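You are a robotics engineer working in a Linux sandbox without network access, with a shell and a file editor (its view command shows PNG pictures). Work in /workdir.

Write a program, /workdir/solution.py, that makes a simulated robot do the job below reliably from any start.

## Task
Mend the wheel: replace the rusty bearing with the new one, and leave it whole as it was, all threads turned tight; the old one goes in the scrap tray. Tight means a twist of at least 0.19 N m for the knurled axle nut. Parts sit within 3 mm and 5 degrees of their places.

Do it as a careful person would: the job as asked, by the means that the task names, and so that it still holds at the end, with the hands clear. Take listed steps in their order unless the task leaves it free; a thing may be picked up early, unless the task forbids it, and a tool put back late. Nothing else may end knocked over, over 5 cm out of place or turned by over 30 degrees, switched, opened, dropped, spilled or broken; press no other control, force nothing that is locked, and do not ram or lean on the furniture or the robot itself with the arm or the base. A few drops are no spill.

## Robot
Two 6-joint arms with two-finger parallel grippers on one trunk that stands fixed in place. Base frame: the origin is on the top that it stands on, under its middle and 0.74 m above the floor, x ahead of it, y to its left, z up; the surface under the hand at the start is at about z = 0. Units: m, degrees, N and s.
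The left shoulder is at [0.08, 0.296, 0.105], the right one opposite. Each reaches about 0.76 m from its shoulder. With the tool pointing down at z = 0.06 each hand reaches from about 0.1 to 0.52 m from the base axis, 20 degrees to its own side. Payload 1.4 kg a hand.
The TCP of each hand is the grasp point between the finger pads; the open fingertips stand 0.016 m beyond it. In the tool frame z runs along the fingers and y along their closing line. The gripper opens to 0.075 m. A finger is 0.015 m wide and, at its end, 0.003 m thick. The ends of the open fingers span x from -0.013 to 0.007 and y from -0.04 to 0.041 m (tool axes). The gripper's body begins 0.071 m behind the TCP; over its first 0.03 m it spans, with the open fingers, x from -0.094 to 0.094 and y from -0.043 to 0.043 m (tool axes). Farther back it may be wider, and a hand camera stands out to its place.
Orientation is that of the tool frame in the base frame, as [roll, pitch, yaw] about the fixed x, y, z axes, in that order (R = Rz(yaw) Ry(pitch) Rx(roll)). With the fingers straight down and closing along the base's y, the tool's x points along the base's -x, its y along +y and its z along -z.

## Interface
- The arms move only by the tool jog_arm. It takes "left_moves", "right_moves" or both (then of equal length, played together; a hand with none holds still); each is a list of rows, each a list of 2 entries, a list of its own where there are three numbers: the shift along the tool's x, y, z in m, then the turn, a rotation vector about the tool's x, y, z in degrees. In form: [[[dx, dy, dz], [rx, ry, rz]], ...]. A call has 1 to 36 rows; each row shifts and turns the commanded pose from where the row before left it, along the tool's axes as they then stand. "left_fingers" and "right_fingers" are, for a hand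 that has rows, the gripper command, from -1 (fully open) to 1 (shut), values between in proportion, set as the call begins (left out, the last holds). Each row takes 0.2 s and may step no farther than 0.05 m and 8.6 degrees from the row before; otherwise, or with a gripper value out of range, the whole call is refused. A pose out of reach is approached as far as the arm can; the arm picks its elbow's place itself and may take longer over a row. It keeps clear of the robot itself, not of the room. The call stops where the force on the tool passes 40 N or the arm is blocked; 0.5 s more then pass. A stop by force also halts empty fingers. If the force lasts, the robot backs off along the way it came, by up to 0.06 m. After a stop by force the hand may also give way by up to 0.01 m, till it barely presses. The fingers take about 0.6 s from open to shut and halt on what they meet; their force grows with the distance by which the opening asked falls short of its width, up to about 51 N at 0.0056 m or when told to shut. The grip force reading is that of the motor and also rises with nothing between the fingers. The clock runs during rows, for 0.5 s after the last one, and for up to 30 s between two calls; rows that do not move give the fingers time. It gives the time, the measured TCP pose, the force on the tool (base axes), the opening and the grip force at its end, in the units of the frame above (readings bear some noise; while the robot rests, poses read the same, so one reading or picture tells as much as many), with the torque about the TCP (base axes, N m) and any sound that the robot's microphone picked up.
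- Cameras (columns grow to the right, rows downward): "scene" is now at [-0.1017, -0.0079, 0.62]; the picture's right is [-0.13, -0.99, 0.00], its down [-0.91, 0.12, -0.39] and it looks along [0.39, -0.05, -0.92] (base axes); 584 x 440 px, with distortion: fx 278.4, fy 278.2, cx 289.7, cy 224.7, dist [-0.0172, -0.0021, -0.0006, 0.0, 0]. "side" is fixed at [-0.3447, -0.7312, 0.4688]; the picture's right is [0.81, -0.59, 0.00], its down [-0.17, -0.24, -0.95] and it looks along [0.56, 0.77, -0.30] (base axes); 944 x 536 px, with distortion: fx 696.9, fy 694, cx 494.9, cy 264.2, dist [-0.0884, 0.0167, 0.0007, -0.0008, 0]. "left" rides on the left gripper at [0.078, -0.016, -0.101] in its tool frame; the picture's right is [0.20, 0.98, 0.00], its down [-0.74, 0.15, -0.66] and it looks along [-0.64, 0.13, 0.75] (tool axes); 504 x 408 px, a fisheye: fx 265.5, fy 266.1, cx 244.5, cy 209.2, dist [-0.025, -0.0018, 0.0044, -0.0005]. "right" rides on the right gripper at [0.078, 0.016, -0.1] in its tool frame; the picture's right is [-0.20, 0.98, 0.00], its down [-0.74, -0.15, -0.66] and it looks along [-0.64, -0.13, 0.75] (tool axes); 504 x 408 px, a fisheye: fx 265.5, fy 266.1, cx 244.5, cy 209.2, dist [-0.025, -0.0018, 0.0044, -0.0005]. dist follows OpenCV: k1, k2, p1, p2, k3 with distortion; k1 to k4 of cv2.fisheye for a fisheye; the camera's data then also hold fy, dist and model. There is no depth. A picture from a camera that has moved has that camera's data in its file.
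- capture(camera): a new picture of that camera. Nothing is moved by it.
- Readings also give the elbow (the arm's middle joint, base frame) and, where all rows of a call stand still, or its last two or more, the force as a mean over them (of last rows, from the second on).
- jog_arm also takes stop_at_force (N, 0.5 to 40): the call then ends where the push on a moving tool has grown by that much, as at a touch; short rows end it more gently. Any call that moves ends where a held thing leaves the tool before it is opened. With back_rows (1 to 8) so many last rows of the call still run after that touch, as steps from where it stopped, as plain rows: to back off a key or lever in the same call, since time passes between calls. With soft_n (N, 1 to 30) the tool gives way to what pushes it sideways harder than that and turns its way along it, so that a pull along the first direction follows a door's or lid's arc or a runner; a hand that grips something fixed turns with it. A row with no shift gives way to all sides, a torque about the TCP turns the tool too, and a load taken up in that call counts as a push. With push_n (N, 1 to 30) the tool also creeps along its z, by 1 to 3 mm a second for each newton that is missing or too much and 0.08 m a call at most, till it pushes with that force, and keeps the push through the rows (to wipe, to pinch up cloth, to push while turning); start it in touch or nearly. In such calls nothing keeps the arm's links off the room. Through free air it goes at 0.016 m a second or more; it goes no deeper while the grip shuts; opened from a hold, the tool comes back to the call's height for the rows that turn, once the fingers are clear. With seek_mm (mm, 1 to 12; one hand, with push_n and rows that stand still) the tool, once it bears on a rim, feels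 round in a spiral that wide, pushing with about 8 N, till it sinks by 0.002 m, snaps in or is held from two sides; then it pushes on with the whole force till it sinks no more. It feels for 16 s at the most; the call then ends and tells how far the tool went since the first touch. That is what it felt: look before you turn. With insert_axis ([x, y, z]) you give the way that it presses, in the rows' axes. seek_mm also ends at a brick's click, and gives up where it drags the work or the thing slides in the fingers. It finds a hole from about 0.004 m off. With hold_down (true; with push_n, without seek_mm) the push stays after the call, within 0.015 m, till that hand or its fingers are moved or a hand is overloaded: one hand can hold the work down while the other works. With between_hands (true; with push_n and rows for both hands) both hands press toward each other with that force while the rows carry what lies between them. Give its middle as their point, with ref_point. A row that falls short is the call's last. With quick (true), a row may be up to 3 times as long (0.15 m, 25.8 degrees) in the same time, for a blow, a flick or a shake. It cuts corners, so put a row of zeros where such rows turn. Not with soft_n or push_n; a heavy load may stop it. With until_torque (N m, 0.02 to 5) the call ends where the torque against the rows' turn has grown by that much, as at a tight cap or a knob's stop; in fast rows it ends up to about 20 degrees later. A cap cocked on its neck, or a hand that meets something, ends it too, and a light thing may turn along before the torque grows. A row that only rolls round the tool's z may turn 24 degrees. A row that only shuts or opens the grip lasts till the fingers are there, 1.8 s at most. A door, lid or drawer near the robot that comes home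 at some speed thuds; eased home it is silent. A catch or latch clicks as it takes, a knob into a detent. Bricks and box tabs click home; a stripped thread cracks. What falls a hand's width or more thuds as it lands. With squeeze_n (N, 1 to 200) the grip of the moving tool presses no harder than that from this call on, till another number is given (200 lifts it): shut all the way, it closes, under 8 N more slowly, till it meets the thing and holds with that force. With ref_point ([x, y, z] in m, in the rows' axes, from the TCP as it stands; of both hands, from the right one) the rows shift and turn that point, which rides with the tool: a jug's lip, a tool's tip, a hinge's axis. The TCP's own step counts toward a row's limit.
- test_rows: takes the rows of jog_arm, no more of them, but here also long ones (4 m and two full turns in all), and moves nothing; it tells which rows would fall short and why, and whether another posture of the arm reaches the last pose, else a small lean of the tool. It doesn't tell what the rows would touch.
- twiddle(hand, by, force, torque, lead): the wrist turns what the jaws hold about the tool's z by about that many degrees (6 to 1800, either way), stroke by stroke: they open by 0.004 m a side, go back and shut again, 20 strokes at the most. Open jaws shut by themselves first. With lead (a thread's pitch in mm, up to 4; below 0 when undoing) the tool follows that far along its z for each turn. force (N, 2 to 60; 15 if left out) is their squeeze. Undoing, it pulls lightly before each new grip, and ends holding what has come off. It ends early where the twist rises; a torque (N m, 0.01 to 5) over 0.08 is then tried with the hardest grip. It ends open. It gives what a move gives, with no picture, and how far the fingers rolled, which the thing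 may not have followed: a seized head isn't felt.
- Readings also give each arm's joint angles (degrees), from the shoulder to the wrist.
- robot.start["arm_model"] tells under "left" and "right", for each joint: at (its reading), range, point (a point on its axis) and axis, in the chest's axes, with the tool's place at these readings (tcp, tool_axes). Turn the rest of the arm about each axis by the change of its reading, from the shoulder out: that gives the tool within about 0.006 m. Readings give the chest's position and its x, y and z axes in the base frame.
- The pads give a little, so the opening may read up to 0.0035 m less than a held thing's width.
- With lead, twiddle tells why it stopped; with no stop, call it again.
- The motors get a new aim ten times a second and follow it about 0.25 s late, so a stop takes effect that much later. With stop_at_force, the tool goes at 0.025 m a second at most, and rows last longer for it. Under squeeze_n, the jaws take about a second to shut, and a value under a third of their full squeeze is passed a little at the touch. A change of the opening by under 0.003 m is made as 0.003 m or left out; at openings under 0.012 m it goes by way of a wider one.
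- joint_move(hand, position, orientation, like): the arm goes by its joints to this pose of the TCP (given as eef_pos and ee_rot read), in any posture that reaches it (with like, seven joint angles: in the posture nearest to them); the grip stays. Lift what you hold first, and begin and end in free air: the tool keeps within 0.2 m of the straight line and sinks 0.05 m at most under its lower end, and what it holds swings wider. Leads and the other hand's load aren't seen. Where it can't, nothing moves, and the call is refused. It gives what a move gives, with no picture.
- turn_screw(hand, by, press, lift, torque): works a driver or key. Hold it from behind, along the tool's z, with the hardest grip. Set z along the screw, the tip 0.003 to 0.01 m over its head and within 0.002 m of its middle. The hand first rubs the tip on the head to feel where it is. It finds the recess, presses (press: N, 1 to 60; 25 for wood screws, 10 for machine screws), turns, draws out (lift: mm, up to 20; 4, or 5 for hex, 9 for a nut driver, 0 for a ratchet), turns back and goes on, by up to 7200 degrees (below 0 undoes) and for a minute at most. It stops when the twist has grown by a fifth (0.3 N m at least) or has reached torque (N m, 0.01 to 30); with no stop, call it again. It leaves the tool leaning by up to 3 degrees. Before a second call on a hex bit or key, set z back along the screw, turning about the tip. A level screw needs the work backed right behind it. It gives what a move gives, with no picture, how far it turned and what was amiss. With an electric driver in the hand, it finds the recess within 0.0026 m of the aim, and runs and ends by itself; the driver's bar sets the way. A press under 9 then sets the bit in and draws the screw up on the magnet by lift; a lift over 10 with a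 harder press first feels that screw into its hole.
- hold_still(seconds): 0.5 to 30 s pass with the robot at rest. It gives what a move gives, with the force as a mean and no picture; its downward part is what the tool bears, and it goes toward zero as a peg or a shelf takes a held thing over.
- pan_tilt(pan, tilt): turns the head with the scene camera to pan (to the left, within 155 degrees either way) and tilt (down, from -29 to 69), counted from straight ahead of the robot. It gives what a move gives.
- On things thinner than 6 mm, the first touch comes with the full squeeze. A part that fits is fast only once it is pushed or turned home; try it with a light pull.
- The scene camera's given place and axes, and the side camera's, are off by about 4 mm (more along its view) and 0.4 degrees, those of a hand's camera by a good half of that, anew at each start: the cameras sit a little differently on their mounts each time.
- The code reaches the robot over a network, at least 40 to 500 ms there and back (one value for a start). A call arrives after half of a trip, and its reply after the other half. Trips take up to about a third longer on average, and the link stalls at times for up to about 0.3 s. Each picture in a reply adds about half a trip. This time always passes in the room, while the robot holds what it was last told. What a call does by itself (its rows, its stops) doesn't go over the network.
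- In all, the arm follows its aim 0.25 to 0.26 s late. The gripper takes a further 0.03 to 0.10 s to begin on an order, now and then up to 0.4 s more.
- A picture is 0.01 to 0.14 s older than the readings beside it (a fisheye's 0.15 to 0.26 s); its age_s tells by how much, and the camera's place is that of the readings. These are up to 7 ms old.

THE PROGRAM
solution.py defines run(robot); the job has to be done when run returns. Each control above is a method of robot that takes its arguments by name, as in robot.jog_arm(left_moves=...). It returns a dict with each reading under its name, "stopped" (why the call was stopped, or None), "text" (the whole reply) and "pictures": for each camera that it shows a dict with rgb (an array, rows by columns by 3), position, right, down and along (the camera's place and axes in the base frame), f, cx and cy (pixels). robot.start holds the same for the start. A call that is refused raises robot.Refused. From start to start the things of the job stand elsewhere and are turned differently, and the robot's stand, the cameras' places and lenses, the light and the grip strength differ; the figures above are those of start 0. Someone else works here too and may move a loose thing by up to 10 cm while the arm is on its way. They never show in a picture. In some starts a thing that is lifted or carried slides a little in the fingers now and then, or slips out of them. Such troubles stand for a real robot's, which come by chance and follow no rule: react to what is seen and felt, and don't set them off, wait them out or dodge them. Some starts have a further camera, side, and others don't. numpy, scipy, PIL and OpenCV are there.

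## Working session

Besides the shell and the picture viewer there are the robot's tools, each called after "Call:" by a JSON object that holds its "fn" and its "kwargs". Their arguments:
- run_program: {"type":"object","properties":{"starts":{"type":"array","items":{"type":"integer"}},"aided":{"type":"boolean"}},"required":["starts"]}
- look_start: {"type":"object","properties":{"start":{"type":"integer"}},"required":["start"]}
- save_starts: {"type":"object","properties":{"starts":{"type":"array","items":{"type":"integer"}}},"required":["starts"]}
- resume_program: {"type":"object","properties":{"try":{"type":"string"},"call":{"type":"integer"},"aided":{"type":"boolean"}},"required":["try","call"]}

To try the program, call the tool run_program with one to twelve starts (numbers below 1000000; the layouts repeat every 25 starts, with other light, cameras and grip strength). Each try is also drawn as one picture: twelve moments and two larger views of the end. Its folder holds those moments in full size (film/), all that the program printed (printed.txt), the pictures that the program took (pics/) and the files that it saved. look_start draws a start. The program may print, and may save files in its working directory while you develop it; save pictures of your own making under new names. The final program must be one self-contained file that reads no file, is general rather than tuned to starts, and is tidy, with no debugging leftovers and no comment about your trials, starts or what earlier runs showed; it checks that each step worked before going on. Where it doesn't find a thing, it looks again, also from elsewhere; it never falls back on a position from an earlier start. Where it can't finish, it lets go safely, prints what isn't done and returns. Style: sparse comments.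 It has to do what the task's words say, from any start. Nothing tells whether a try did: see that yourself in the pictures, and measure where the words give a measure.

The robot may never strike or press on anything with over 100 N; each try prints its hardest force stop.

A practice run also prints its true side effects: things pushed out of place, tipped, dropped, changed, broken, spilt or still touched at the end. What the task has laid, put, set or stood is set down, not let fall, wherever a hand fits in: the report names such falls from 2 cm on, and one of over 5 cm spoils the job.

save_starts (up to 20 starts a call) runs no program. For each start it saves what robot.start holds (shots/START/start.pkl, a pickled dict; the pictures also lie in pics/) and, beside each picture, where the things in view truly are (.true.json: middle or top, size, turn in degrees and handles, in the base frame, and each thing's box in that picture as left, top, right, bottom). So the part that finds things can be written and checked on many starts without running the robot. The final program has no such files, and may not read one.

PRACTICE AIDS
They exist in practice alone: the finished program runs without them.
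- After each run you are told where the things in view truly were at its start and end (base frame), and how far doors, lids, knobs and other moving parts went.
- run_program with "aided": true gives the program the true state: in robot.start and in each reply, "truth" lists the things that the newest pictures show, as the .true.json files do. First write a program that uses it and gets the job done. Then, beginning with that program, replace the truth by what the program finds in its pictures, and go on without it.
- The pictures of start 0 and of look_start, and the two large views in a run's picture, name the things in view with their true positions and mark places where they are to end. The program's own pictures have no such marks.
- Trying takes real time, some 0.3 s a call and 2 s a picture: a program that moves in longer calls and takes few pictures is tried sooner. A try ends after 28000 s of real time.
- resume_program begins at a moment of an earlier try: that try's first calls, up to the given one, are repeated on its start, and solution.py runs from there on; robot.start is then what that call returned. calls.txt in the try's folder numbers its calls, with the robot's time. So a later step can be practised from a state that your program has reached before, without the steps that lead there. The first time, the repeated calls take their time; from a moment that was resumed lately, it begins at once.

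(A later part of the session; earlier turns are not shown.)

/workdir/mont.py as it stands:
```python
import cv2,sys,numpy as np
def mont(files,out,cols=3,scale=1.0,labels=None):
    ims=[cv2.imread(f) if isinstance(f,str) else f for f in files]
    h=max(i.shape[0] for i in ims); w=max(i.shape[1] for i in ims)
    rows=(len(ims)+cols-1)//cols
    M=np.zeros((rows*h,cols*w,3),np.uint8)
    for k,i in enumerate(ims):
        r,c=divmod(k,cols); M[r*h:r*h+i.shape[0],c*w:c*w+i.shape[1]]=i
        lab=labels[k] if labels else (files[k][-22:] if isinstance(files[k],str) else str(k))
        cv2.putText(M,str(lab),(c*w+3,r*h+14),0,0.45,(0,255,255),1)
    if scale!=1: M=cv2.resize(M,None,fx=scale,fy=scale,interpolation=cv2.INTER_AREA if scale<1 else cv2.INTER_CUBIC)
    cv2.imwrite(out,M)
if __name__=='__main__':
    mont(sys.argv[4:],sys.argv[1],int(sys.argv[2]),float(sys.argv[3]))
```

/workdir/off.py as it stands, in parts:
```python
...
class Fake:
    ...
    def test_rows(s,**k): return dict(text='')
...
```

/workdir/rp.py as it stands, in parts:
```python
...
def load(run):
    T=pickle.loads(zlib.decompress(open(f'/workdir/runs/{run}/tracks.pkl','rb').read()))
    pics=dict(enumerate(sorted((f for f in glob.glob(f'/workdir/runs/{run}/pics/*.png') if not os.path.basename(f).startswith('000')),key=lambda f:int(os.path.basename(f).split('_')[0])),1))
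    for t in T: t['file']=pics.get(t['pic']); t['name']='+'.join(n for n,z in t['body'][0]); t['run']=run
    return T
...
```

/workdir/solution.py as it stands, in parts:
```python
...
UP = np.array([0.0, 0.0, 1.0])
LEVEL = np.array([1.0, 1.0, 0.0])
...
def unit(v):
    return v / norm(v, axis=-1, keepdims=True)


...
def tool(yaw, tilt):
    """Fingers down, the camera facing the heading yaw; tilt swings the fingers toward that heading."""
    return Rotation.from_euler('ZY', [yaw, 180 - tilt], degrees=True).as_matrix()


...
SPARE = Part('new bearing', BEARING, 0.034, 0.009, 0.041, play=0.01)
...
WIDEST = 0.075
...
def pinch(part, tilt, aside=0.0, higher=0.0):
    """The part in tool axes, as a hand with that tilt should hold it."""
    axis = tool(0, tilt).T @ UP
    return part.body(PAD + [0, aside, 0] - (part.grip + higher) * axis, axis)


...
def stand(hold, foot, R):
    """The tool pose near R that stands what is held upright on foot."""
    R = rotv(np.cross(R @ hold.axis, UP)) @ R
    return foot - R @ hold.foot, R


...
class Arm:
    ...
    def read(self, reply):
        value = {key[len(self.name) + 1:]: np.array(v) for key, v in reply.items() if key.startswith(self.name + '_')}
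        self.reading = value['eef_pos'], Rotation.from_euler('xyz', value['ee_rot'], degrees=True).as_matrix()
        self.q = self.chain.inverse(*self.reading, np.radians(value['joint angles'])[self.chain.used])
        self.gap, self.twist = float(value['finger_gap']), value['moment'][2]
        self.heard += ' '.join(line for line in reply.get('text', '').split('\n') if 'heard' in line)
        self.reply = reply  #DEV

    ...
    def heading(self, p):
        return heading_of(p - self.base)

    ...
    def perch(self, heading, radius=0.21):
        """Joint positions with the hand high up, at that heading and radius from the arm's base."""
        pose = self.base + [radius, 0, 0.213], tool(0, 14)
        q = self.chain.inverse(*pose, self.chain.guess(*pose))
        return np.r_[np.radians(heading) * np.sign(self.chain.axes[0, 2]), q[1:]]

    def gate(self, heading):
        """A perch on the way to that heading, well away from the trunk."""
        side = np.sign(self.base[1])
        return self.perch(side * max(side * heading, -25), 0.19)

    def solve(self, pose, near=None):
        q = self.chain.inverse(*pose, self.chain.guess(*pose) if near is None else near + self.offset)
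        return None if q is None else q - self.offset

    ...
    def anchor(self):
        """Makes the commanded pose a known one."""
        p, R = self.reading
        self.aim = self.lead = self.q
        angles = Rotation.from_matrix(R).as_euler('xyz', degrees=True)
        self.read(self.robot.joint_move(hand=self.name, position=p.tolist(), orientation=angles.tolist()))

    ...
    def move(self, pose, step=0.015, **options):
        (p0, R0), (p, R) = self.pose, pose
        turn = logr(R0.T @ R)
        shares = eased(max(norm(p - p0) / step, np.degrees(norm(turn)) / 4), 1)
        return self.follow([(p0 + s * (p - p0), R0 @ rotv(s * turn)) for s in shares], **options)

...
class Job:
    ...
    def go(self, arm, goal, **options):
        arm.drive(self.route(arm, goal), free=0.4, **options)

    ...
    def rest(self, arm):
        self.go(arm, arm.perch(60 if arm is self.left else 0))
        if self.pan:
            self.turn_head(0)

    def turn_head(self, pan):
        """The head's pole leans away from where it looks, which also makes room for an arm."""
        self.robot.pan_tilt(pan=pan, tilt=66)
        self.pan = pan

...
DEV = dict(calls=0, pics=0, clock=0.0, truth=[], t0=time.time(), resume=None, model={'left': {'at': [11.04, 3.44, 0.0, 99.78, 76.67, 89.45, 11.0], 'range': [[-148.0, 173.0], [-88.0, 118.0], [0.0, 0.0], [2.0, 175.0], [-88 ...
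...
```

```bash
cd /workdir && cat mkexp.py; cat > exp_18.py <<'E'

DRIVES=[]; DEV={'clock':0}
def log(*a): pass
def note(*a): pass
def run(robot):
    import re
    job=Job(robot); out=[]; reasons={}
    for arm in (job.left,job.right):
        arm.anchor(); p,R=arm.pose
        arm.move((p + 0.04 * unit(arm.base - p * LEVEL) + 0.02 * UP, R), opening=WIDEST)
        job.go(arm,arm.perch(0))
    foot=np.array([0.004,-0.213,0])
    def ask(arm,poses):
        js=[arm.solve(p) for p in poses]
        if min(map(arm.chain.slack,js))<0: return '   -'
        rows=arm.rows(js,np.inf)[0]
        t=robot.test_rows(**{arm.name+'_moves':rows})['text']
        if 'short' not in t: return '  ok'
        key=re.sub(r'[-\d.]+','#',t)[:260]
        reasons.setdefault(key,(chr(65+len(reasons)),t))
        return '%4s'%(reasons[key][0]+''.join(re.findall(r'row (\d+)',t))[:3])
    for arm,pans,tilts,yaws in ((job.right,(-50,),(-45,-35,-25,-15),range(-80,81,20)),(job.left,(-30,-6,20),(-40,25,35,45),(-120,-110,-70,-60,-40,-20,0,20,40,60))):
        job.go(arm,arm.gate(arm.heading(foot)))
        for pan in pans:
            job.turn_head(pan); out.append('%s pan %d'%(arm.name,pan)); out.append('     '+''.join('%4d'%y for y in yaws))
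            for tilt in tilts:
                hold=pinch(SPARE,tilt)
                out.append('%4d '%tilt+''.join(ask(arm,[stand(hold,foot+z*UP,tool(arm.heading(foot)+yaw,tilt)) for z in (0.12,0.07,0.03,0)]) for yaw in yaws))
        job.rest(arm)
    out+=['%s: %s'%r for r in reasons.values()]
    open('log.txt','w').write('\n'.join(out)+'\n')
E
python3 - <<'E'
import glob
src=''.join(open(f).read() for f in sorted(glob.glob('/workdir/src/[a-y]_*.py')))
open('/workdir/solution.py','w').write(''.join(l for l in src.splitlines(True) if '#DEV' not in l)+open('/workdir/exp_18.py').read())
E
```

```text
import sys,glob
from off import *
def plain(x):
    if isinstance(x,dict): return {k:plain(v) for k,v in x.items()}
    if isinstance(x,(tuple,list)): return [plain(v) for v in x]
    return np.round(x,4).tolist()
LAY=[]
for h in (85,95,105,115):
    for r in (0.11,0.13,0.15,0.19):
        L=layout(13); L['spare']=np.array([0.06,-0.3,0])+r*toward(h); LAY.append(((h,r),plain(L)))
src=''.join(open(f).read() for f in sorted(glob.glob('src/[a-y]_*.py')))
open('solution.py','w').write(src+open(sys.argv[1]).read().replace('__LAY__',repr(LAY)))
```

Call:
{"fn": "run_program", "kwargs": {"starts": [18], "aided": true}}

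```text
start 18: the program ran to its end; ended at 34 s after 73 calls; force stops 0; side effects: none; picture: runs/034_start18/film.png
truly, at the start (base frame, m): bearing middle [0.004, -0.213, 0.008], turned 171.0 degrees; sack truck wheel middle [0.165, 0.0, 0.071], turned -90.0 degrees; bearing middle [0.165, 0.0, 0.1], turned -90.0 degrees; spacer collar middle [0.165, 0.0, 0.113], turned -90.0 degrees; knurled axle nut middle [0.165, 0.0, 0.127], turned -90.0 degrees; hub cap middle [0.165, 0.0, 0.144], turned -90.0 degrees; scrap tray inside top [0.26, -0.27, 0.004], turned -90.0 degrees; scrap tray middle [0.26, -0.27, 0.018], turned -90.0 degrees; leaflet middle [0.367, 0.088, 0.133], turned -91.0 degrees; bolt keep middle [0.315, 0.7, 0.012], turned -86.0 degrees; deadbolt middle [0.665, -0.06, 0.01], turned -11.0 degrees; door key middle [0.429, 0.785, 0.042], turned -90.0 degrees
truly, at the end (base frame, m): bearing middle [0.004, -0.213, 0.008], turned 171.0 degrees; sack truck wheel middle [0.165, 0.0, 0.071], turned -90.0 degrees; bearing middle [0.165, 0.0, 0.1], turned -90.0 degrees; spacer collar middle [0.165, 0.0, 0.113], turned -90.0 degrees; knurled axle nut middle [0.165, 0.0, 0.127], turned -90.0 degrees; hub cap middle [0.165, 0.0, 0.144], turned -90.0 degrees; scrap tray inside top [0.26, -0.27, 0.004], turned -90.0 degrees; scrap tray middle [0.26, -0.27, 0.018], turned -90.0 degrees; bolt keep middle [0.315, 0.7, 0.012], turned -86.0 degrees; leaflet middle [0.367, 0.088, 0.133], turned -91.0 degrees; door key middle [0.429, 0.785, 0.042], turned -90.0 degrees; lock cover middle [0.305, 0.84, 0.007], turned -90.0 degrees
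```

```bash
cd /workdir && cat runs/034_start18/log.txt | cut -c1-900
```

```text
right pan -50
      -80 -60 -40 -20   0  20  40  60  80
 -45    -   -   -   -   -   -   -   -   -
 -35    -   -   -   -   -   -   -   -   -
 -25    -   -   -   -   -   -   -   -   -
 -15    -   -   -   -   -   -   -   -   -
left pan -30
     -120-110 -70 -60 -40 -20   0  20  40  60
 -40  A11 A11   -   -   -   -   -   -   -   -
  25    -   -   -   -   - B11 B11 C11   -   -
  35    -   -   -   - B11 B11 D33 C11 C11   -
  45    -   -   - B11 B11 D33 D33 C11 C11 C11
left pan -6
     -120-110 -70 -60 -40 -20   0  20  40  60
 -40  A11 A11   -   -   -   -   -   -   -   -
  25    -   -   -   -   - B11 B11 C11   -   -
  35    -   -   -   - B11 B11 D33 C11 C11   -
  45    -   -   - B11 B11 D33 D33 C11 C11 C11
left pan 20
     -120-110 -70 -60 -40 -20   0  20  40  60
 -40  A11 A11   -   -   -   -   -   -   -   -
  25    -   -   -   -   - B11 B11 C11   -   -
  35    -   -   -   - B11 B11 D33 C11 C11   -
  45    -   -   - B11 B11 D33 D33 C11 C11 C11
A: left hand would fall short: row 1, 2, 3, 4 (row 1: joint 6 at its end (1 is at the shoulder); short by 0.273 m and 94.0 degrees; no clear posture reaches the last pose from here)
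B: left hand would fall short: row 1, 2, 3, 4 (row 1: the arm would meet the other arm; short by 0.033 m and 6.0 degrees; no clear posture reaches the last pose from here)
C: left hand would fall short: row 1, 2, 3, 4 (row 1: the arm would meet the robot's body; short by 0.131 m and 14.0 degrees; no clear posture reaches the last pose from here)
D: left hand would fall short: row 3, 4 (row 3: the arm would meet the robot's body; short by 0.021 m and 0.0 degrees; no clear posture reaches the last pose from here)
```

```bash
cd /workdir && python3 - <<'E'
s=open('exp_18.py').read()
a=s.index("    def ask(")
s=s[:a]+'''    def ask(arm,poses):
        js=[arm.solve(p) for p in poses]
        if min(map(arm.chain.slack,js))<0: return '       -'
        rows=arm.rows(js,np.inf)[0]
        t=robot.test_rows(**{arm.name+'_moves':rows})['text']
        if 'short' not in t: return '      ok'
        key=re.sub(r'[-\\d.]+,? ?','',t)[:260]
        reasons.setdefault(key,(chr(65+len(reasons)),t))
        return '%8s'%(reasons[key][0]+re.findall(r'row (\\d+)',t)[0]+':%d'%(1000*float(re.findall(r'short by ([\\d.]+)',t)[0])))
    def table(arm,tilts,yaws,zs=(0.07,0.04,0.02,0),aside=0,at=foot):
        out.append('%s pan %d aside %s'%(arm.name,job.pan,aside)); out.append('     '+''.join('%8d'%y for y in yaws))
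        for tilt in tilts:
            hold=pinch(SPARE,tilt,aside)
            out.append('%4d '%tilt+''.join(ask(arm,[stand(hold,at+z*UP,tool(arm.heading(at)+yaw,tilt)) for z in zs]) for yaw in yaws))
    arm=job.right; job.turn_head(-50); job.go(arm,arm.gate(arm.heading(foot))); job.go(arm,arm.perch(60,0.17))
    table(arm,(-45,-35,-25,-15),range(-90,91,20))
    table(arm,(-35,-25,-15,0),(-90,-70,-50),aside=-0.0375)
    table(arm,(-35,-25,-15,0),(50,70,90),aside=0.0375)
    job.go(arm,arm.perch(0)); job.go(arm,arm.perch(-10,0.36)); job.turn_head(-6)
    arm=job.left; job.go(arm,arm.gate(arm.heading(foot))); job.go(arm,arm.perch(-70,0.3))
    table(arm,(25,35,45,50),range(-70,11,10))
    table(arm,(-45,-35),(-120,-110))
    job.turn_head(-70)
    table(arm,(45,),range(-50,11,10))
    out+=['%s: %s'%r for r in reasons.values()]
    open('log.txt','w').write('\\n'.join(out)+'\\n')
'''
open('exp_18.py','w').write(s)
import glob
src=''.join(open(f).read() for f in sorted(glob.glob('/workdir/src/[a-y]_*.py')))
open('/workdir/solution.py','w').write(''.join(l for l in src.splitlines(True) if '#DEV' not in l)+open('/workdir/exp_18.py').read())
E
```

```text
(no output)
```

Call:
{"fn": "run_program", "kwargs": {"starts": [18], "aided": true}}

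```text
start 18: the program ran to its end; ended at 38 s after 129 calls; force stops 0; side effects: none; picture: runs/035_start18/film.png
truly, at the start (base frame, m): bearing middle [0.004, -0.213, 0.008], turned 171.0 degrees; sack truck wheel middle [0.165, 0.0, 0.071], turned -90.0 degrees; bearing middle [0.165, 0.0, 0.1], turned -90.0 degrees; spacer collar middle [0.165, 0.0, 0.113], turned -90.0 degrees; knurled axle nut middle [0.165, 0.0, 0.127], turned -90.0 degrees; hub cap middle [0.165, 0.0, 0.144], turned -90.0 degrees; scrap tray inside top [0.26, -0.27, 0.004], turned -90.0 degrees; scrap tray middle [0.26, -0.27, 0.018], turned -90.0 degrees; leaflet middle [0.367, 0.088, 0.133], turned -91.0 degrees; bolt keep middle [0.315, 0.7, 0.012], turned -86.0 degrees; deadbolt middle [0.665, -0.06, 0.01], turned -11.0 degrees; door key middle [0.429, 0.785, 0.042], turned -90.0 degrees
truly, at the end (base frame, m): bearing middle [0.004, -0.213, 0.008], turned 171.0 degrees; sack truck wheel middle [0.165, 0.0, 0.071], turned -90.0 degrees; bearing middle [0.165, 0.0, 0.1], turned -90.0 degrees; spacer collar middle [0.165, 0.0, 0.113], turned -90.0 degrees; knurled axle nut middle [0.165, 0.0, 0.127], turned -90.0 degrees; hub cap middle [0.165, 0.0, 0.144], turned -90.0 degrees; scrap tray inside top [0.26, -0.27, 0.004], turned -90.0 degrees; leaflet middle [0.367, 0.088, 0.133], turned -91.0 degrees; scrap tray middle [0.26, -0.27, 0.018], turned -90.0 degrees
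```

```bash
cd /workdir && cat runs/035_start18/log.txt | cut -c1-300
```

```text
right pan -50 aside 0
          -90     -70     -50     -30     -10      10      30      50      70      90
 -45   A1:182  A1:180  A1:182  A1:185       -       -  B1:190  B1:184  B1:163       -
 -35   A1:179  A1:179  A1:180  A1:184  C1:184  B1:184  B1:176  B1:162  B1:113       -
 -25   A1:167  A1:170  A1:172  A1:171  B1:170  C1:156   D4:23   D4:20      ok   D1:48
 -15    E1:45   E1:19   E2:18   E2:19   D2:16   D2:16    D2:7   D3:11   D1:22   E1:43
right pan -50 aside -0.0375
          -90     -70     -50
 -35   C1:187  C1:197  C1:205
 -25     E2:4  C1:188  C1:195
 -15    D3:16   D4:11      ok
   0     D3:5      ok      ok
right pan -50 aside 0.0375
           50      70      90
 -35       ok      ok      ok
 -25       ok      ok      ok
 -15       ok      ok      ok
   0       ok      ok      ok
left pan -6 aside 0
          -70     -60     -50     -40     -30     -20     -10       0      10
  25        -   F2:11   F2:11   F2:11   F2:11   F2:11   F2:11   F2:11   F2:12
  35    G2:22   F2:10   F2:11   F2:11   F2:11   F2:11   F2:11   F2:11   F2:11
  45     G1:6   G2:21   F2:11   F2:11   F2:11   F2:10   F2:11   F2:11   F1:87
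  50     G1:7   G2:27   F2:11   F2:11   F2:10   F2:10   F2:10   F2:11   F1:94
left pan -6 aside 0
         -120    -110
 -45   F1:106  F1:105
 -35    F1:81   F1:81
left pan -70 aside 0
          -50     -40     -30     -20     -10       0      10
  45    F2:11   F2:11   F2:11   F2:10   F2:11   F2:11   F1:87
A: right hand would fall short: row 1, 2, 3, 4 (row 1: joint 4 at its end (1 is at the shoulder); short by 0.182 m and 61.0 degrees; no clear posture reaches the last pose from here)
B: right hand would fall short: row 1, 2, 3, 4 (row 1: joint 4 at its end (1 is at the shoulder); short by 0.19 m and 100.0 degrees; another posture of the arm reaches the last pose)
C: right hand would fall short: row 1, 2, 3, 4 (row 1: joint 4 at its end (1 is at the shoulder); short by 0.184 m and 66.0 degrees; no clear posture reaches the last pose from here; it does with the tool turned by [5.0, -12.0, 8.0] degrees about the base axes)
D: right hand would fall short: row 4 (row 4: the arm would meet the robot's body; short by 0.023 m and 0.0 degrees; no clear posture reaches the last pose from here; it does with the tool turned by [-7.0, -13.0, 0.0] degrees about the base axes)
E: right hand would fall short: row 1, 2, 3, 4 (row 1: the arm would meet the robot's body; short by 0.045 m and 9.0 degrees; no clear posture reaches the last pose from here)
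F: left hand would fall short: row 2, 3, 4 (row 2: the arm would meet the robot's body; short by 0.011 m and 0.0 degrees; no clear posture reaches the last pose from here)
G: left hand would fall short: row 2, 3, 4 (row 2: the arm would meet the other arm; short by 0.022 m and 0.0 degrees; no clear posture reaches the last pose from here)
```

```bash
cd /workdir && python3 - <<'E'
s=open('exp_18.py').read()
a=s.index("    def ask(")
s=s[:a]+'''    def ask(arm,poses):
        js=[arm.solve(p) for p in poses]
        if min(map(arm.chain.slack,js))<0: return '       -'
        path=[arm.q+(js[0]-arm.q)*s for s in np.linspace(0,1,21)[1:]]
        rows=arm.rows(path+js[1:],np.inf)[0]
        t=robot.test_rows(**{arm.name+'_moves':rows})['text']
        if 'short' not in t: return '      ok'
        key=re.sub(r'[-\\d.]+,? ?','',t.split(';')[0])[:260]
        reasons.setdefault(key,(chr(65+len(reasons)),t))
        return '%8s'%(reasons[key][0]+re.findall(r'row (\\d+)',t)[0]+':%d'%(1000*float(re.findall(r'short by ([\\d.]+)',t)[0])))
    def table(arm,tilts,yaws,zs=(0.07,0.04,0.02,0),aside=0,at=foot):
        out.append('%s pan %d aside %s'%(arm.name,job.pan,aside)); out.append('     '+''.join('%8d'%y for y in yaws))
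        for tilt in tilts:
            hold=pinch(SPARE,tilt,aside)
            out.append('%4d '%tilt+''.join(ask(arm,[stand(hold,at+z*UP,tool(arm.heading(at)+yaw,tilt)) for z in zs]) for yaw in yaws))
    arm=job.right; job.turn_head(-89); job.go(arm,arm.gate(arm.heading(foot)))
    for aside in (0,0.008,0.012,0.02,0.03):
        table(arm,(-40,-35,-30,-25,-20,-10),range(0,101,10),aside=aside)
    table(arm,(-40,-35,-30,-25,-20,-10),range(-90,-39,10),aside=-0.012)
    out+=['%s: %s'%r for r in reasons.values()]
    open('log.txt','w').write('\\n'.join(out)+'\\n')
'''
open('exp_18.py','w').write(s)
import glob
src=''.join(open(f).read() for f in sorted(glob.glob('/workdir/src/[a-y]_*.py')))
open('/workdir/solution.py','w').write(''.join(l for l in src.splitlines(True) if '#DEV' not in l)+open('/workdir/exp_18.py').read())
E
grep survey runs/033_start18/log.txt
```

```text
  15 survey [164.   2.   0.] (array([ 0.3, -0.3,  0. ]), 90) (array([0.3, 0.1, 0. ]), 0) [ 0.  -0.2  0. ]
```

Call:
{"fn": "run_program", "kwargs": {"starts": [18], "aided": true}}

```text
start 18: the program ran to its end; ended at 33 s after 355 calls; force stops 0; side effects: none; picture: runs/036_start18/film.png
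truly, at the start (base frame, m): bearing middle [0.004, -0.213, 0.008], turned 171.0 degrees; sack truck wheel middle [0.165, 0.0, 0.071], turned -90.0 degrees; bearing middle [0.165, 0.0, 0.1], turned -90.0 degrees; spacer collar middle [0.165, 0.0, 0.113], turned -90.0 degrees; knurled axle nut middle [0.165, 0.0, 0.127], turned -90.0 degrees; hub cap middle [0.165, 0.0, 0.144], turned -90.0 degrees; scrap tray inside top [0.26, -0.27, 0.004], turned -90.0 degrees; scrap tray middle [0.26, -0.27, 0.018], turned -90.0 degrees; leaflet middle [0.367, 0.088, 0.133], turned -91.0 degrees; bolt keep middle [0.315, 0.7, 0.012], turned -86.0 degrees; deadbolt middle [0.665, -0.06, 0.01], turned -11.0 degrees; door key middle [0.429, 0.785, 0.042], turned -90.0 degrees
truly, at the end (base frame, m): bearing middle [0.004, -0.213, 0.008], turned 171.0 degrees; sack truck wheel middle [0.165, 0.0, 0.071], turned -90.0 degrees; bearing middle [0.165, 0.0, 0.1], turned -90.0 degrees; spacer collar middle [0.165, 0.0, 0.113], turned -90.0 degrees; knurled axle nut middle [0.165, 0.0, 0.127], turned -90.0 degrees; hub cap middle [0.165, 0.0, 0.144], turned -90.0 degrees; scrap tray inside top [0.26, -0.27, 0.004], turned -90.0 degrees; scrap tray middle [0.26, -0.27, 0.018], turned -90.0 degrees; leaflet middle [0.367, 0.088, 0.133], turned -91.0 degrees; bolt keep middle [0.315, 0.7, 0.012], turned -86.0 degrees
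```

```bash
cd /workdir && cat runs/036_start18/log.txt | cut -c1-250
```

```text
right pan -89 aside 0
            0      10      20      30      40      50      60      70      80      90     100
 -40   A16:12   A15:9   A14:5  A14:14   A13:8  A13:15   A12:8  A12:14   A11:4       -       -
 -35   A16:10   A15:7  A15:14  A14:12   A13:6  A13:13   A12:4  A12:10  A21:26       -       -
 -30    A16:8   A15:5  A15:14   A14:9  A14:15   A13:8  A13:12      ok  A21:31       -       -
 -25    A16:6  A16:13  A15:11   A14:4  A14:10  A23:19      ok      ok  A21:32  A20:11       -
 -20   A17:11   A16:6  A22:17  A22:17  A22:15   A22:5      ok  A21:21   A20:4  A20:12  A19:10
 -10   A21:18  A21:28  A21:20  A21:15  A21:10  A22:10  A21:16   A20:5   A20:9  A20:12   A19:5
right pan -89 aside 0.008
            0      10      20      30      40      50      60      70      80      90     100
 -40    A16:8   A15:6  A15:14  A14:11   A13:5  A13:13   A12:6  A12:12  A12:18       -       -
 -35    A16:7   A15:3  A15:13   A14:8  A14:14  A13:10  A13:15   A12:8   A12:6       -       -
 -30    A16:5  A16:13  A15:11   A14:5  A14:14   A13:6  A13:11      ok  A21:14  A21:31       -
 -25   A17:13  A16:11   A15:7  A15:14   A14:8  A14:11      ok      ok  A21:14  A21:31       -
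 -20    A17:7   A16:3   A16:8  A22:12   A22:4   A23:5      ok      ok  A21:15  A21:30   A20:6
 -10   A21:26  A21:22  A21:15  A21:11  A22:19      ok      ok  A21:15  A21:24  A21:26   A20:4
right pan -89 aside 0.012
            0      10      20      30      40      50      60      70      80      90     100
 -40    A16:6   A15:4  A15:14   A14:9   A13:4  A13:12   A12:4  A12:11  A12:17       -       -
 -35    A16:5  A16:13  A15:12   A14:7  A14:14   A13:9  A13:15   A12:7   A12:9  A21:16       -
 -30   A17:13  A16:13   A15:9   A14:4  A14:13   A13:5  A13:10   A13:5  A21:14  A21:15       -
 -25   A17:13  A16:10   A15:5  A15:13   A14:7  A14:12      ok      ok  A21:14  A21:19  A21:31
 -20    A17:4  A17:13   A16:8   A22:6  A23:16      ok      ok      ok  A21:14  A21:19  A21:26
 -10   A21:26  A21:17  A21:12   A21:7  A22:10      ok      ok  A22:20  A21:15  A21:18  A21:24
right pan -89 aside 0.02
            0      10      20      30      40      50      60      70      80      90     100
 -40    A16:3  A16:12  A15:11   A14:6  A14:14   A13:9  A13:15   A12:9  A12:15   A11:5       -
 -35   A17:12  A16:11   A15:8   A14:4  A14:12   A13:6  A13:13   A12:6  A12:10  A21:13       -
 -30   A17:12   A16:8   A15:6  A15:13   A14:9  A14:14   A13:9  A13:13  A21:10  A21:13       -
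 -25    A17:8   A16:5  A16:12  A15:10   A14:4  A14:11      ok      ok      ok  A21:13  A21:13
 -20   A18:12  A17:11   A16:6  A16:12      ok      ok      ok      ok      ok  A21:13  A21:13
 -10   A21:25  A21:14   A21:9  A22:18      ok      ok      ok      ok      ok  A21:13  A21:14
right pan -89 aside 0.03
            0      10      20      30      40      50      60      70      80      90     100
 -40   A17:10   A16:9   A15:6  A15:13  A14:11   A13:6  A13:14   A12:7  A12:14   A11:4       -
 -35    A17:8   A16:7   A15:4  A15:13   A14:9  A14:14  A13:10   A12:3   A12:9   A12:5       -
 -30    A17:6   A16:4  A16:12  A15:11   A14:5  A14:13   A13:7  A13:12  A14:12      ok      ok
 -25   A18:11  A17:12  A16:10   A15:7  A15:12   A14:8  A14:14      ok      ok      ok      ok
 -20    A18:7   A17:7   A16:4  A16:11   A15:6      ok      ok      ok      ok      ok      ok
 -10   A21:16   A21:9  A22:20  A23:19      ok      ok      ok      ok      ok      ok      ok
right pan -89 aside -0.012
          -90     -80     -70     -60     -50     -40
 -40   A21:20  A21:20  A21:21  A21:21   A20:4   A19:8
 -35   A21:20  A21:20  A21:20  A21:20   A20:4   A19:7
 -30   A21:20  A21:20  A21:20  A21:20  A21:28   A19:6
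 -25   A21:18  A21:18  A21:19  A21:19  A21:19  A20:14
 -20   A21:17  A21:17  A21:17  A21:17  A21:17  A21:18
 -10   A21:20  A21:17  A21:16  A21:16  A21:16  A21:16
A: right hand would fall short: row 16, 17, 18, 19, 20, 21, 22, 23 (row 16: the arm would meet the robot's body; short by 0.012 m and 5.0 degrees; another posture of the arm reaches the last pose)
```

```bash
cd /workdir && grep -n "step 5" -A32 runs/033_start18/log.txt | cut -c1-150; grep -h -A12 '"bolt keep"' shots/18/pics/*.true.json | head -0; python3 - <<'E'
import json,glob
for f in glob.glob('/workdir/shots/18/pics/*.true.json'):
    for t in json.load(open(f))['things']:
        if t['name'] in('bolt keep','lock cover','door key'): print(f[-22:],t)
E
ls runs/033_start18/pics | grep -c png; cat t_pics.py
```

```text
141: 365 === step 5 taking off the wheel call 228 real 563
142- 366 route left [162.6   6.  181.3] vias 0 room -19
143- 366 route left [162.6   6.  181.3] vias 1 room 23
144- 372   fit axle q=0.78 [ 0.4 -0.2 -0.8] [ 0.3 -0.1] pic 70
145- 372   on axle wheel q=0.89 [ 0.   0.  43.1] seat 43.0 lean 0.4
146- 375   fit axle q=0.72 [1.2 0.6 0.4] [ 0.3 -0.5] pic 72
147- 377   settle [ 0.3 -0.2  1.3] [-0.4 -0.1 -0.1]
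148- 378   grip wheel gap 52.5 57.0 TRUE [165   0  43] t0 y-90
149- 383   fit hold q=0.82 [-0.2  0.2  0.1] [-0.4 -0.1] pic 74
150- 383 route left [182.  634.4 113.6] vias 0 room -96
151- 383 route left [182.  634.4 113.6] vias 1 room -18
152- 383 route left [182.  634.4 113.6] vias 1 room 0
153- 383 route left [182.  634.4 113.6] vias 1 room -51
154- 383 route left [182.  634.4 113.6] vias 1 room -80
155- 383 route left [182.  634.4 113.6] vias 1 room -62
156- 383 route left [182.  634.4 113.6] vias 1 room -98
157- 383 route left [182.  634.4 113.6] vias 1 room -50
158- 383 route left [182.  634.4 113.6] vias 1 room -32
159- 383 route left [182.  634.4 113.6] vias 1 room -72
160- 383 route left [182.  634.4 113.6] vias 2 room -3
161- 383 route left [182.  634.4 113.6] vias 2 room 25
162- 393   fit hold q=0.82 [ 1.1 -1.1  2.6] [0.  0.2] pic 75
163- 398   set down [183.8 638.8   7.3] depth 0.004 TRUE [191 635   6] t5 y55
164- 402   fit wheel q=0.76 [-1.   0.4  4.6] [-4.3 -5.1] pic 77
165- 402 === step 6 laying the cap ready call 251 real 630
166- 403 === step 7 laying the nut ready call 252 real 631
167- 404 === step 8 laying the collar ready call 253 real 632
168- 405 === step 9 laying the outer bearing ready call 254 real 633
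169- 406 === step 10 making room call 255 real 633
170- 406 route left [149.1 468.  209.4] vias 0 room 32
171- 408 === step 11 scrapping the rusty bearing call 257 real 635
172- 409 route right [165.4   0.  181.9] vias 0 room 27
173- 414   fit axle q=0.67 [-2.3  1.   1.4] [1.3 0.7] pic 78
ics/000_side.true.json {'name': 'bolt keep', 'centre': [0.315, 0.7, 0.012], 'size': [0.031, 0.142, 0.024], 'yaw': -86.0, 'tilt': 0, 'foot_top_z': [0.0, 0.024]}
ics/000_side.true.json {'name': 'door key', 'centre': [0.429, 0.785, 0.042], 'size': [0.006, 0.027, 0.073], 'yaw': -90.0, 'tilt': 0, 'foot_top_z': [0.005, 0.078]}
cs/000_scene.true.json {'name': 'bolt keep', 'centre': [0.315, 0.7, 0.012], 'size': [0.031, 0.142, 0.024], 'yaw': -86.0, 'tilt': 0, 'foot_top_z': [0.0, 0.024]}
cs/000_scene.true.json {'name': 'door key', 'centre': [0.429, 0.785, 0.042], 'size': [0.006, 0.027, 0.073], 'yaw': -90.0, 'tilt': 0, 'foot_top_z': [0.005, 0.078]}
cs/000_right.true.json {'name': 'bolt keep', 'centre': [0.315, 0.7, 0.012], 'size': [0.031, 0.142, 0.024], 'yaw': -86.0, 'tilt': 0, 'foot_top_z': [0.0, 0.024]}
cs/000_right.true.json {'name': 'door key', 'centre': [0.429, 0.785, 0.042], 'size': [0.006, 0.027, 0.073], 'yaw': -90.0, 'tilt': 0, 'foot_top_z': [0.005, 0.078]}
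ics/000_left.true.json {'name': 'bolt keep', 'centre': [0.315, 0.7, 0.012], 'size': [0.031, 0.142, 0.024], 'yaw': -86.0, 'tilt': 0, 'foot_top_z': [0.0, 0.024], 'box': [433, 148, 503, 247]}
ics/000_left.true.json {'name': 'door key', 'centre': [0.429, 0.785, 0.042], 'size': [0.006, 0.027, 0.073], 'yaw': -90.0, 'tilt': 0, 'foot_top_z': [0.005, 0.078], 'box': [452, 261, 475, 295]}
90
import sys,glob,os,cv2,numpy as np
from mont import mont
def pic(run,n):
    fs=sorted((f for f in glob.glob(f'/workdir/runs/{run}/pics/*.png') if not os.path.basename(f).startswith('000')),key=lambda f:int(os.path.basename(f).split('_')[0]))
    return fs[n-1]
if __name__=='__main__':
    ims=[];labs=[]
    for a in sys.argv[3:]:
        run,ns=a.split(':')
        for n in ns.split(','): ims.append(cv2.resize(cv2.imread(pic(run,int(n))),(504,408))); labs.append(run[-3:]+' '+n)
    mont(ims,'m.png',int(sys.argv[1]),float(sys.argv[2]),labs)
```

```bash
cd /workdir && ls runs/033_start18/pics/*.png | head -12 && python3 t_pics.py 3 0.9 033_start18:1,2,3,4,5,77
```

```text
runs/033_start18/pics/000_left.png
runs/033_start18/pics/000_right.png
runs/033_start18/pics/000_scene.png
runs/033_start18/pics/000_side.png
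runs/033_start18/pics/005_left.png
runs/033_start18/pics/011_right.png
runs/033_start18/pics/016_scene.png
runs/033_start18/pics/017_left.png
runs/033_start18/pics/021_right.png
runs/033_start18/pics/022_right.png
runs/033_start18/pics/025_right.png
runs/033_start18/pics/032_left.png
```

View /workdir/m.png

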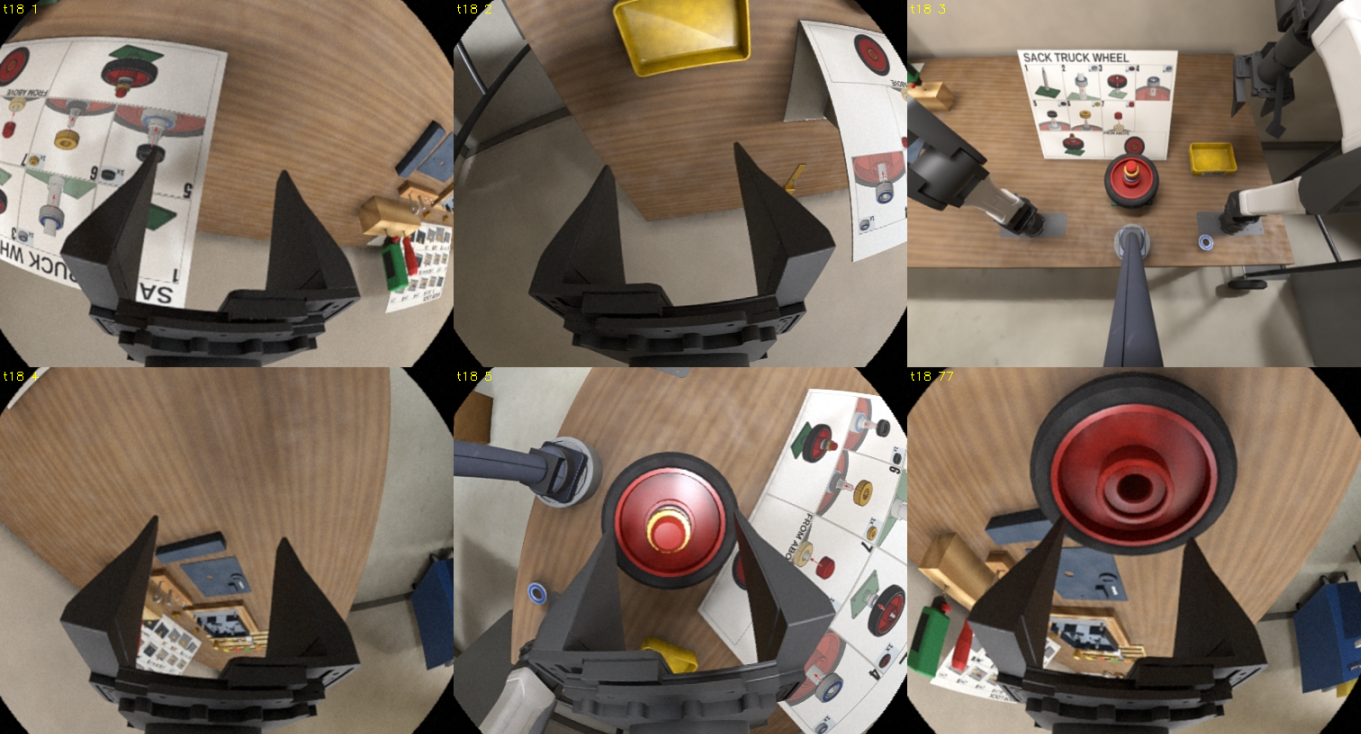

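```bash
cd /workdir && cat > t_floor.py <<'E'
import sys,pickle,glob,cv2,numpy as np
from mont import mont
ims=[];labs=[]
for f in sorted(sum((glob.glob(f'runs/{a}*/ck01.pkl') for a in sys.argv[2:]),[]))[:18]:
    s=pickle.load(open(f,'rb')); c,step,seen,bare=s['floor'][sys.argv[1]]
    im=np.zeros(seen.shape+(3,),np.uint8); im[seen&bare]=(120,160,200); im[seen&~bare]=(0,0,200)
    n=len(seen)//2
    px=lambda p:(int(round((p[1]-c[1])/step+n)),int(round((p[0]-c[0])/step+n)))
    by=0.3 if sys.argv[1]=='left' else -0.3
    for r in (0.24,0.3,0.36): cv2.circle(im,px((0.06,by)),int(r/step),(255,255,255),1)
    y=s['job']['axle'][1]+0.7
    cv2.rectangle(im,px((0.244,y-0.016)),px((0.386,y+0.016)),(0,255,0),1)
    ims.append(cv2.resize(im[::-1,::-1],(260,260),interpolation=cv2.INTER_NEAREST)); labs.append(f[5:16])
mont(ims,'m.png',6,1.0,labs)
E
python3 t_floor.py left 033 031
```

```text
(no output)
```

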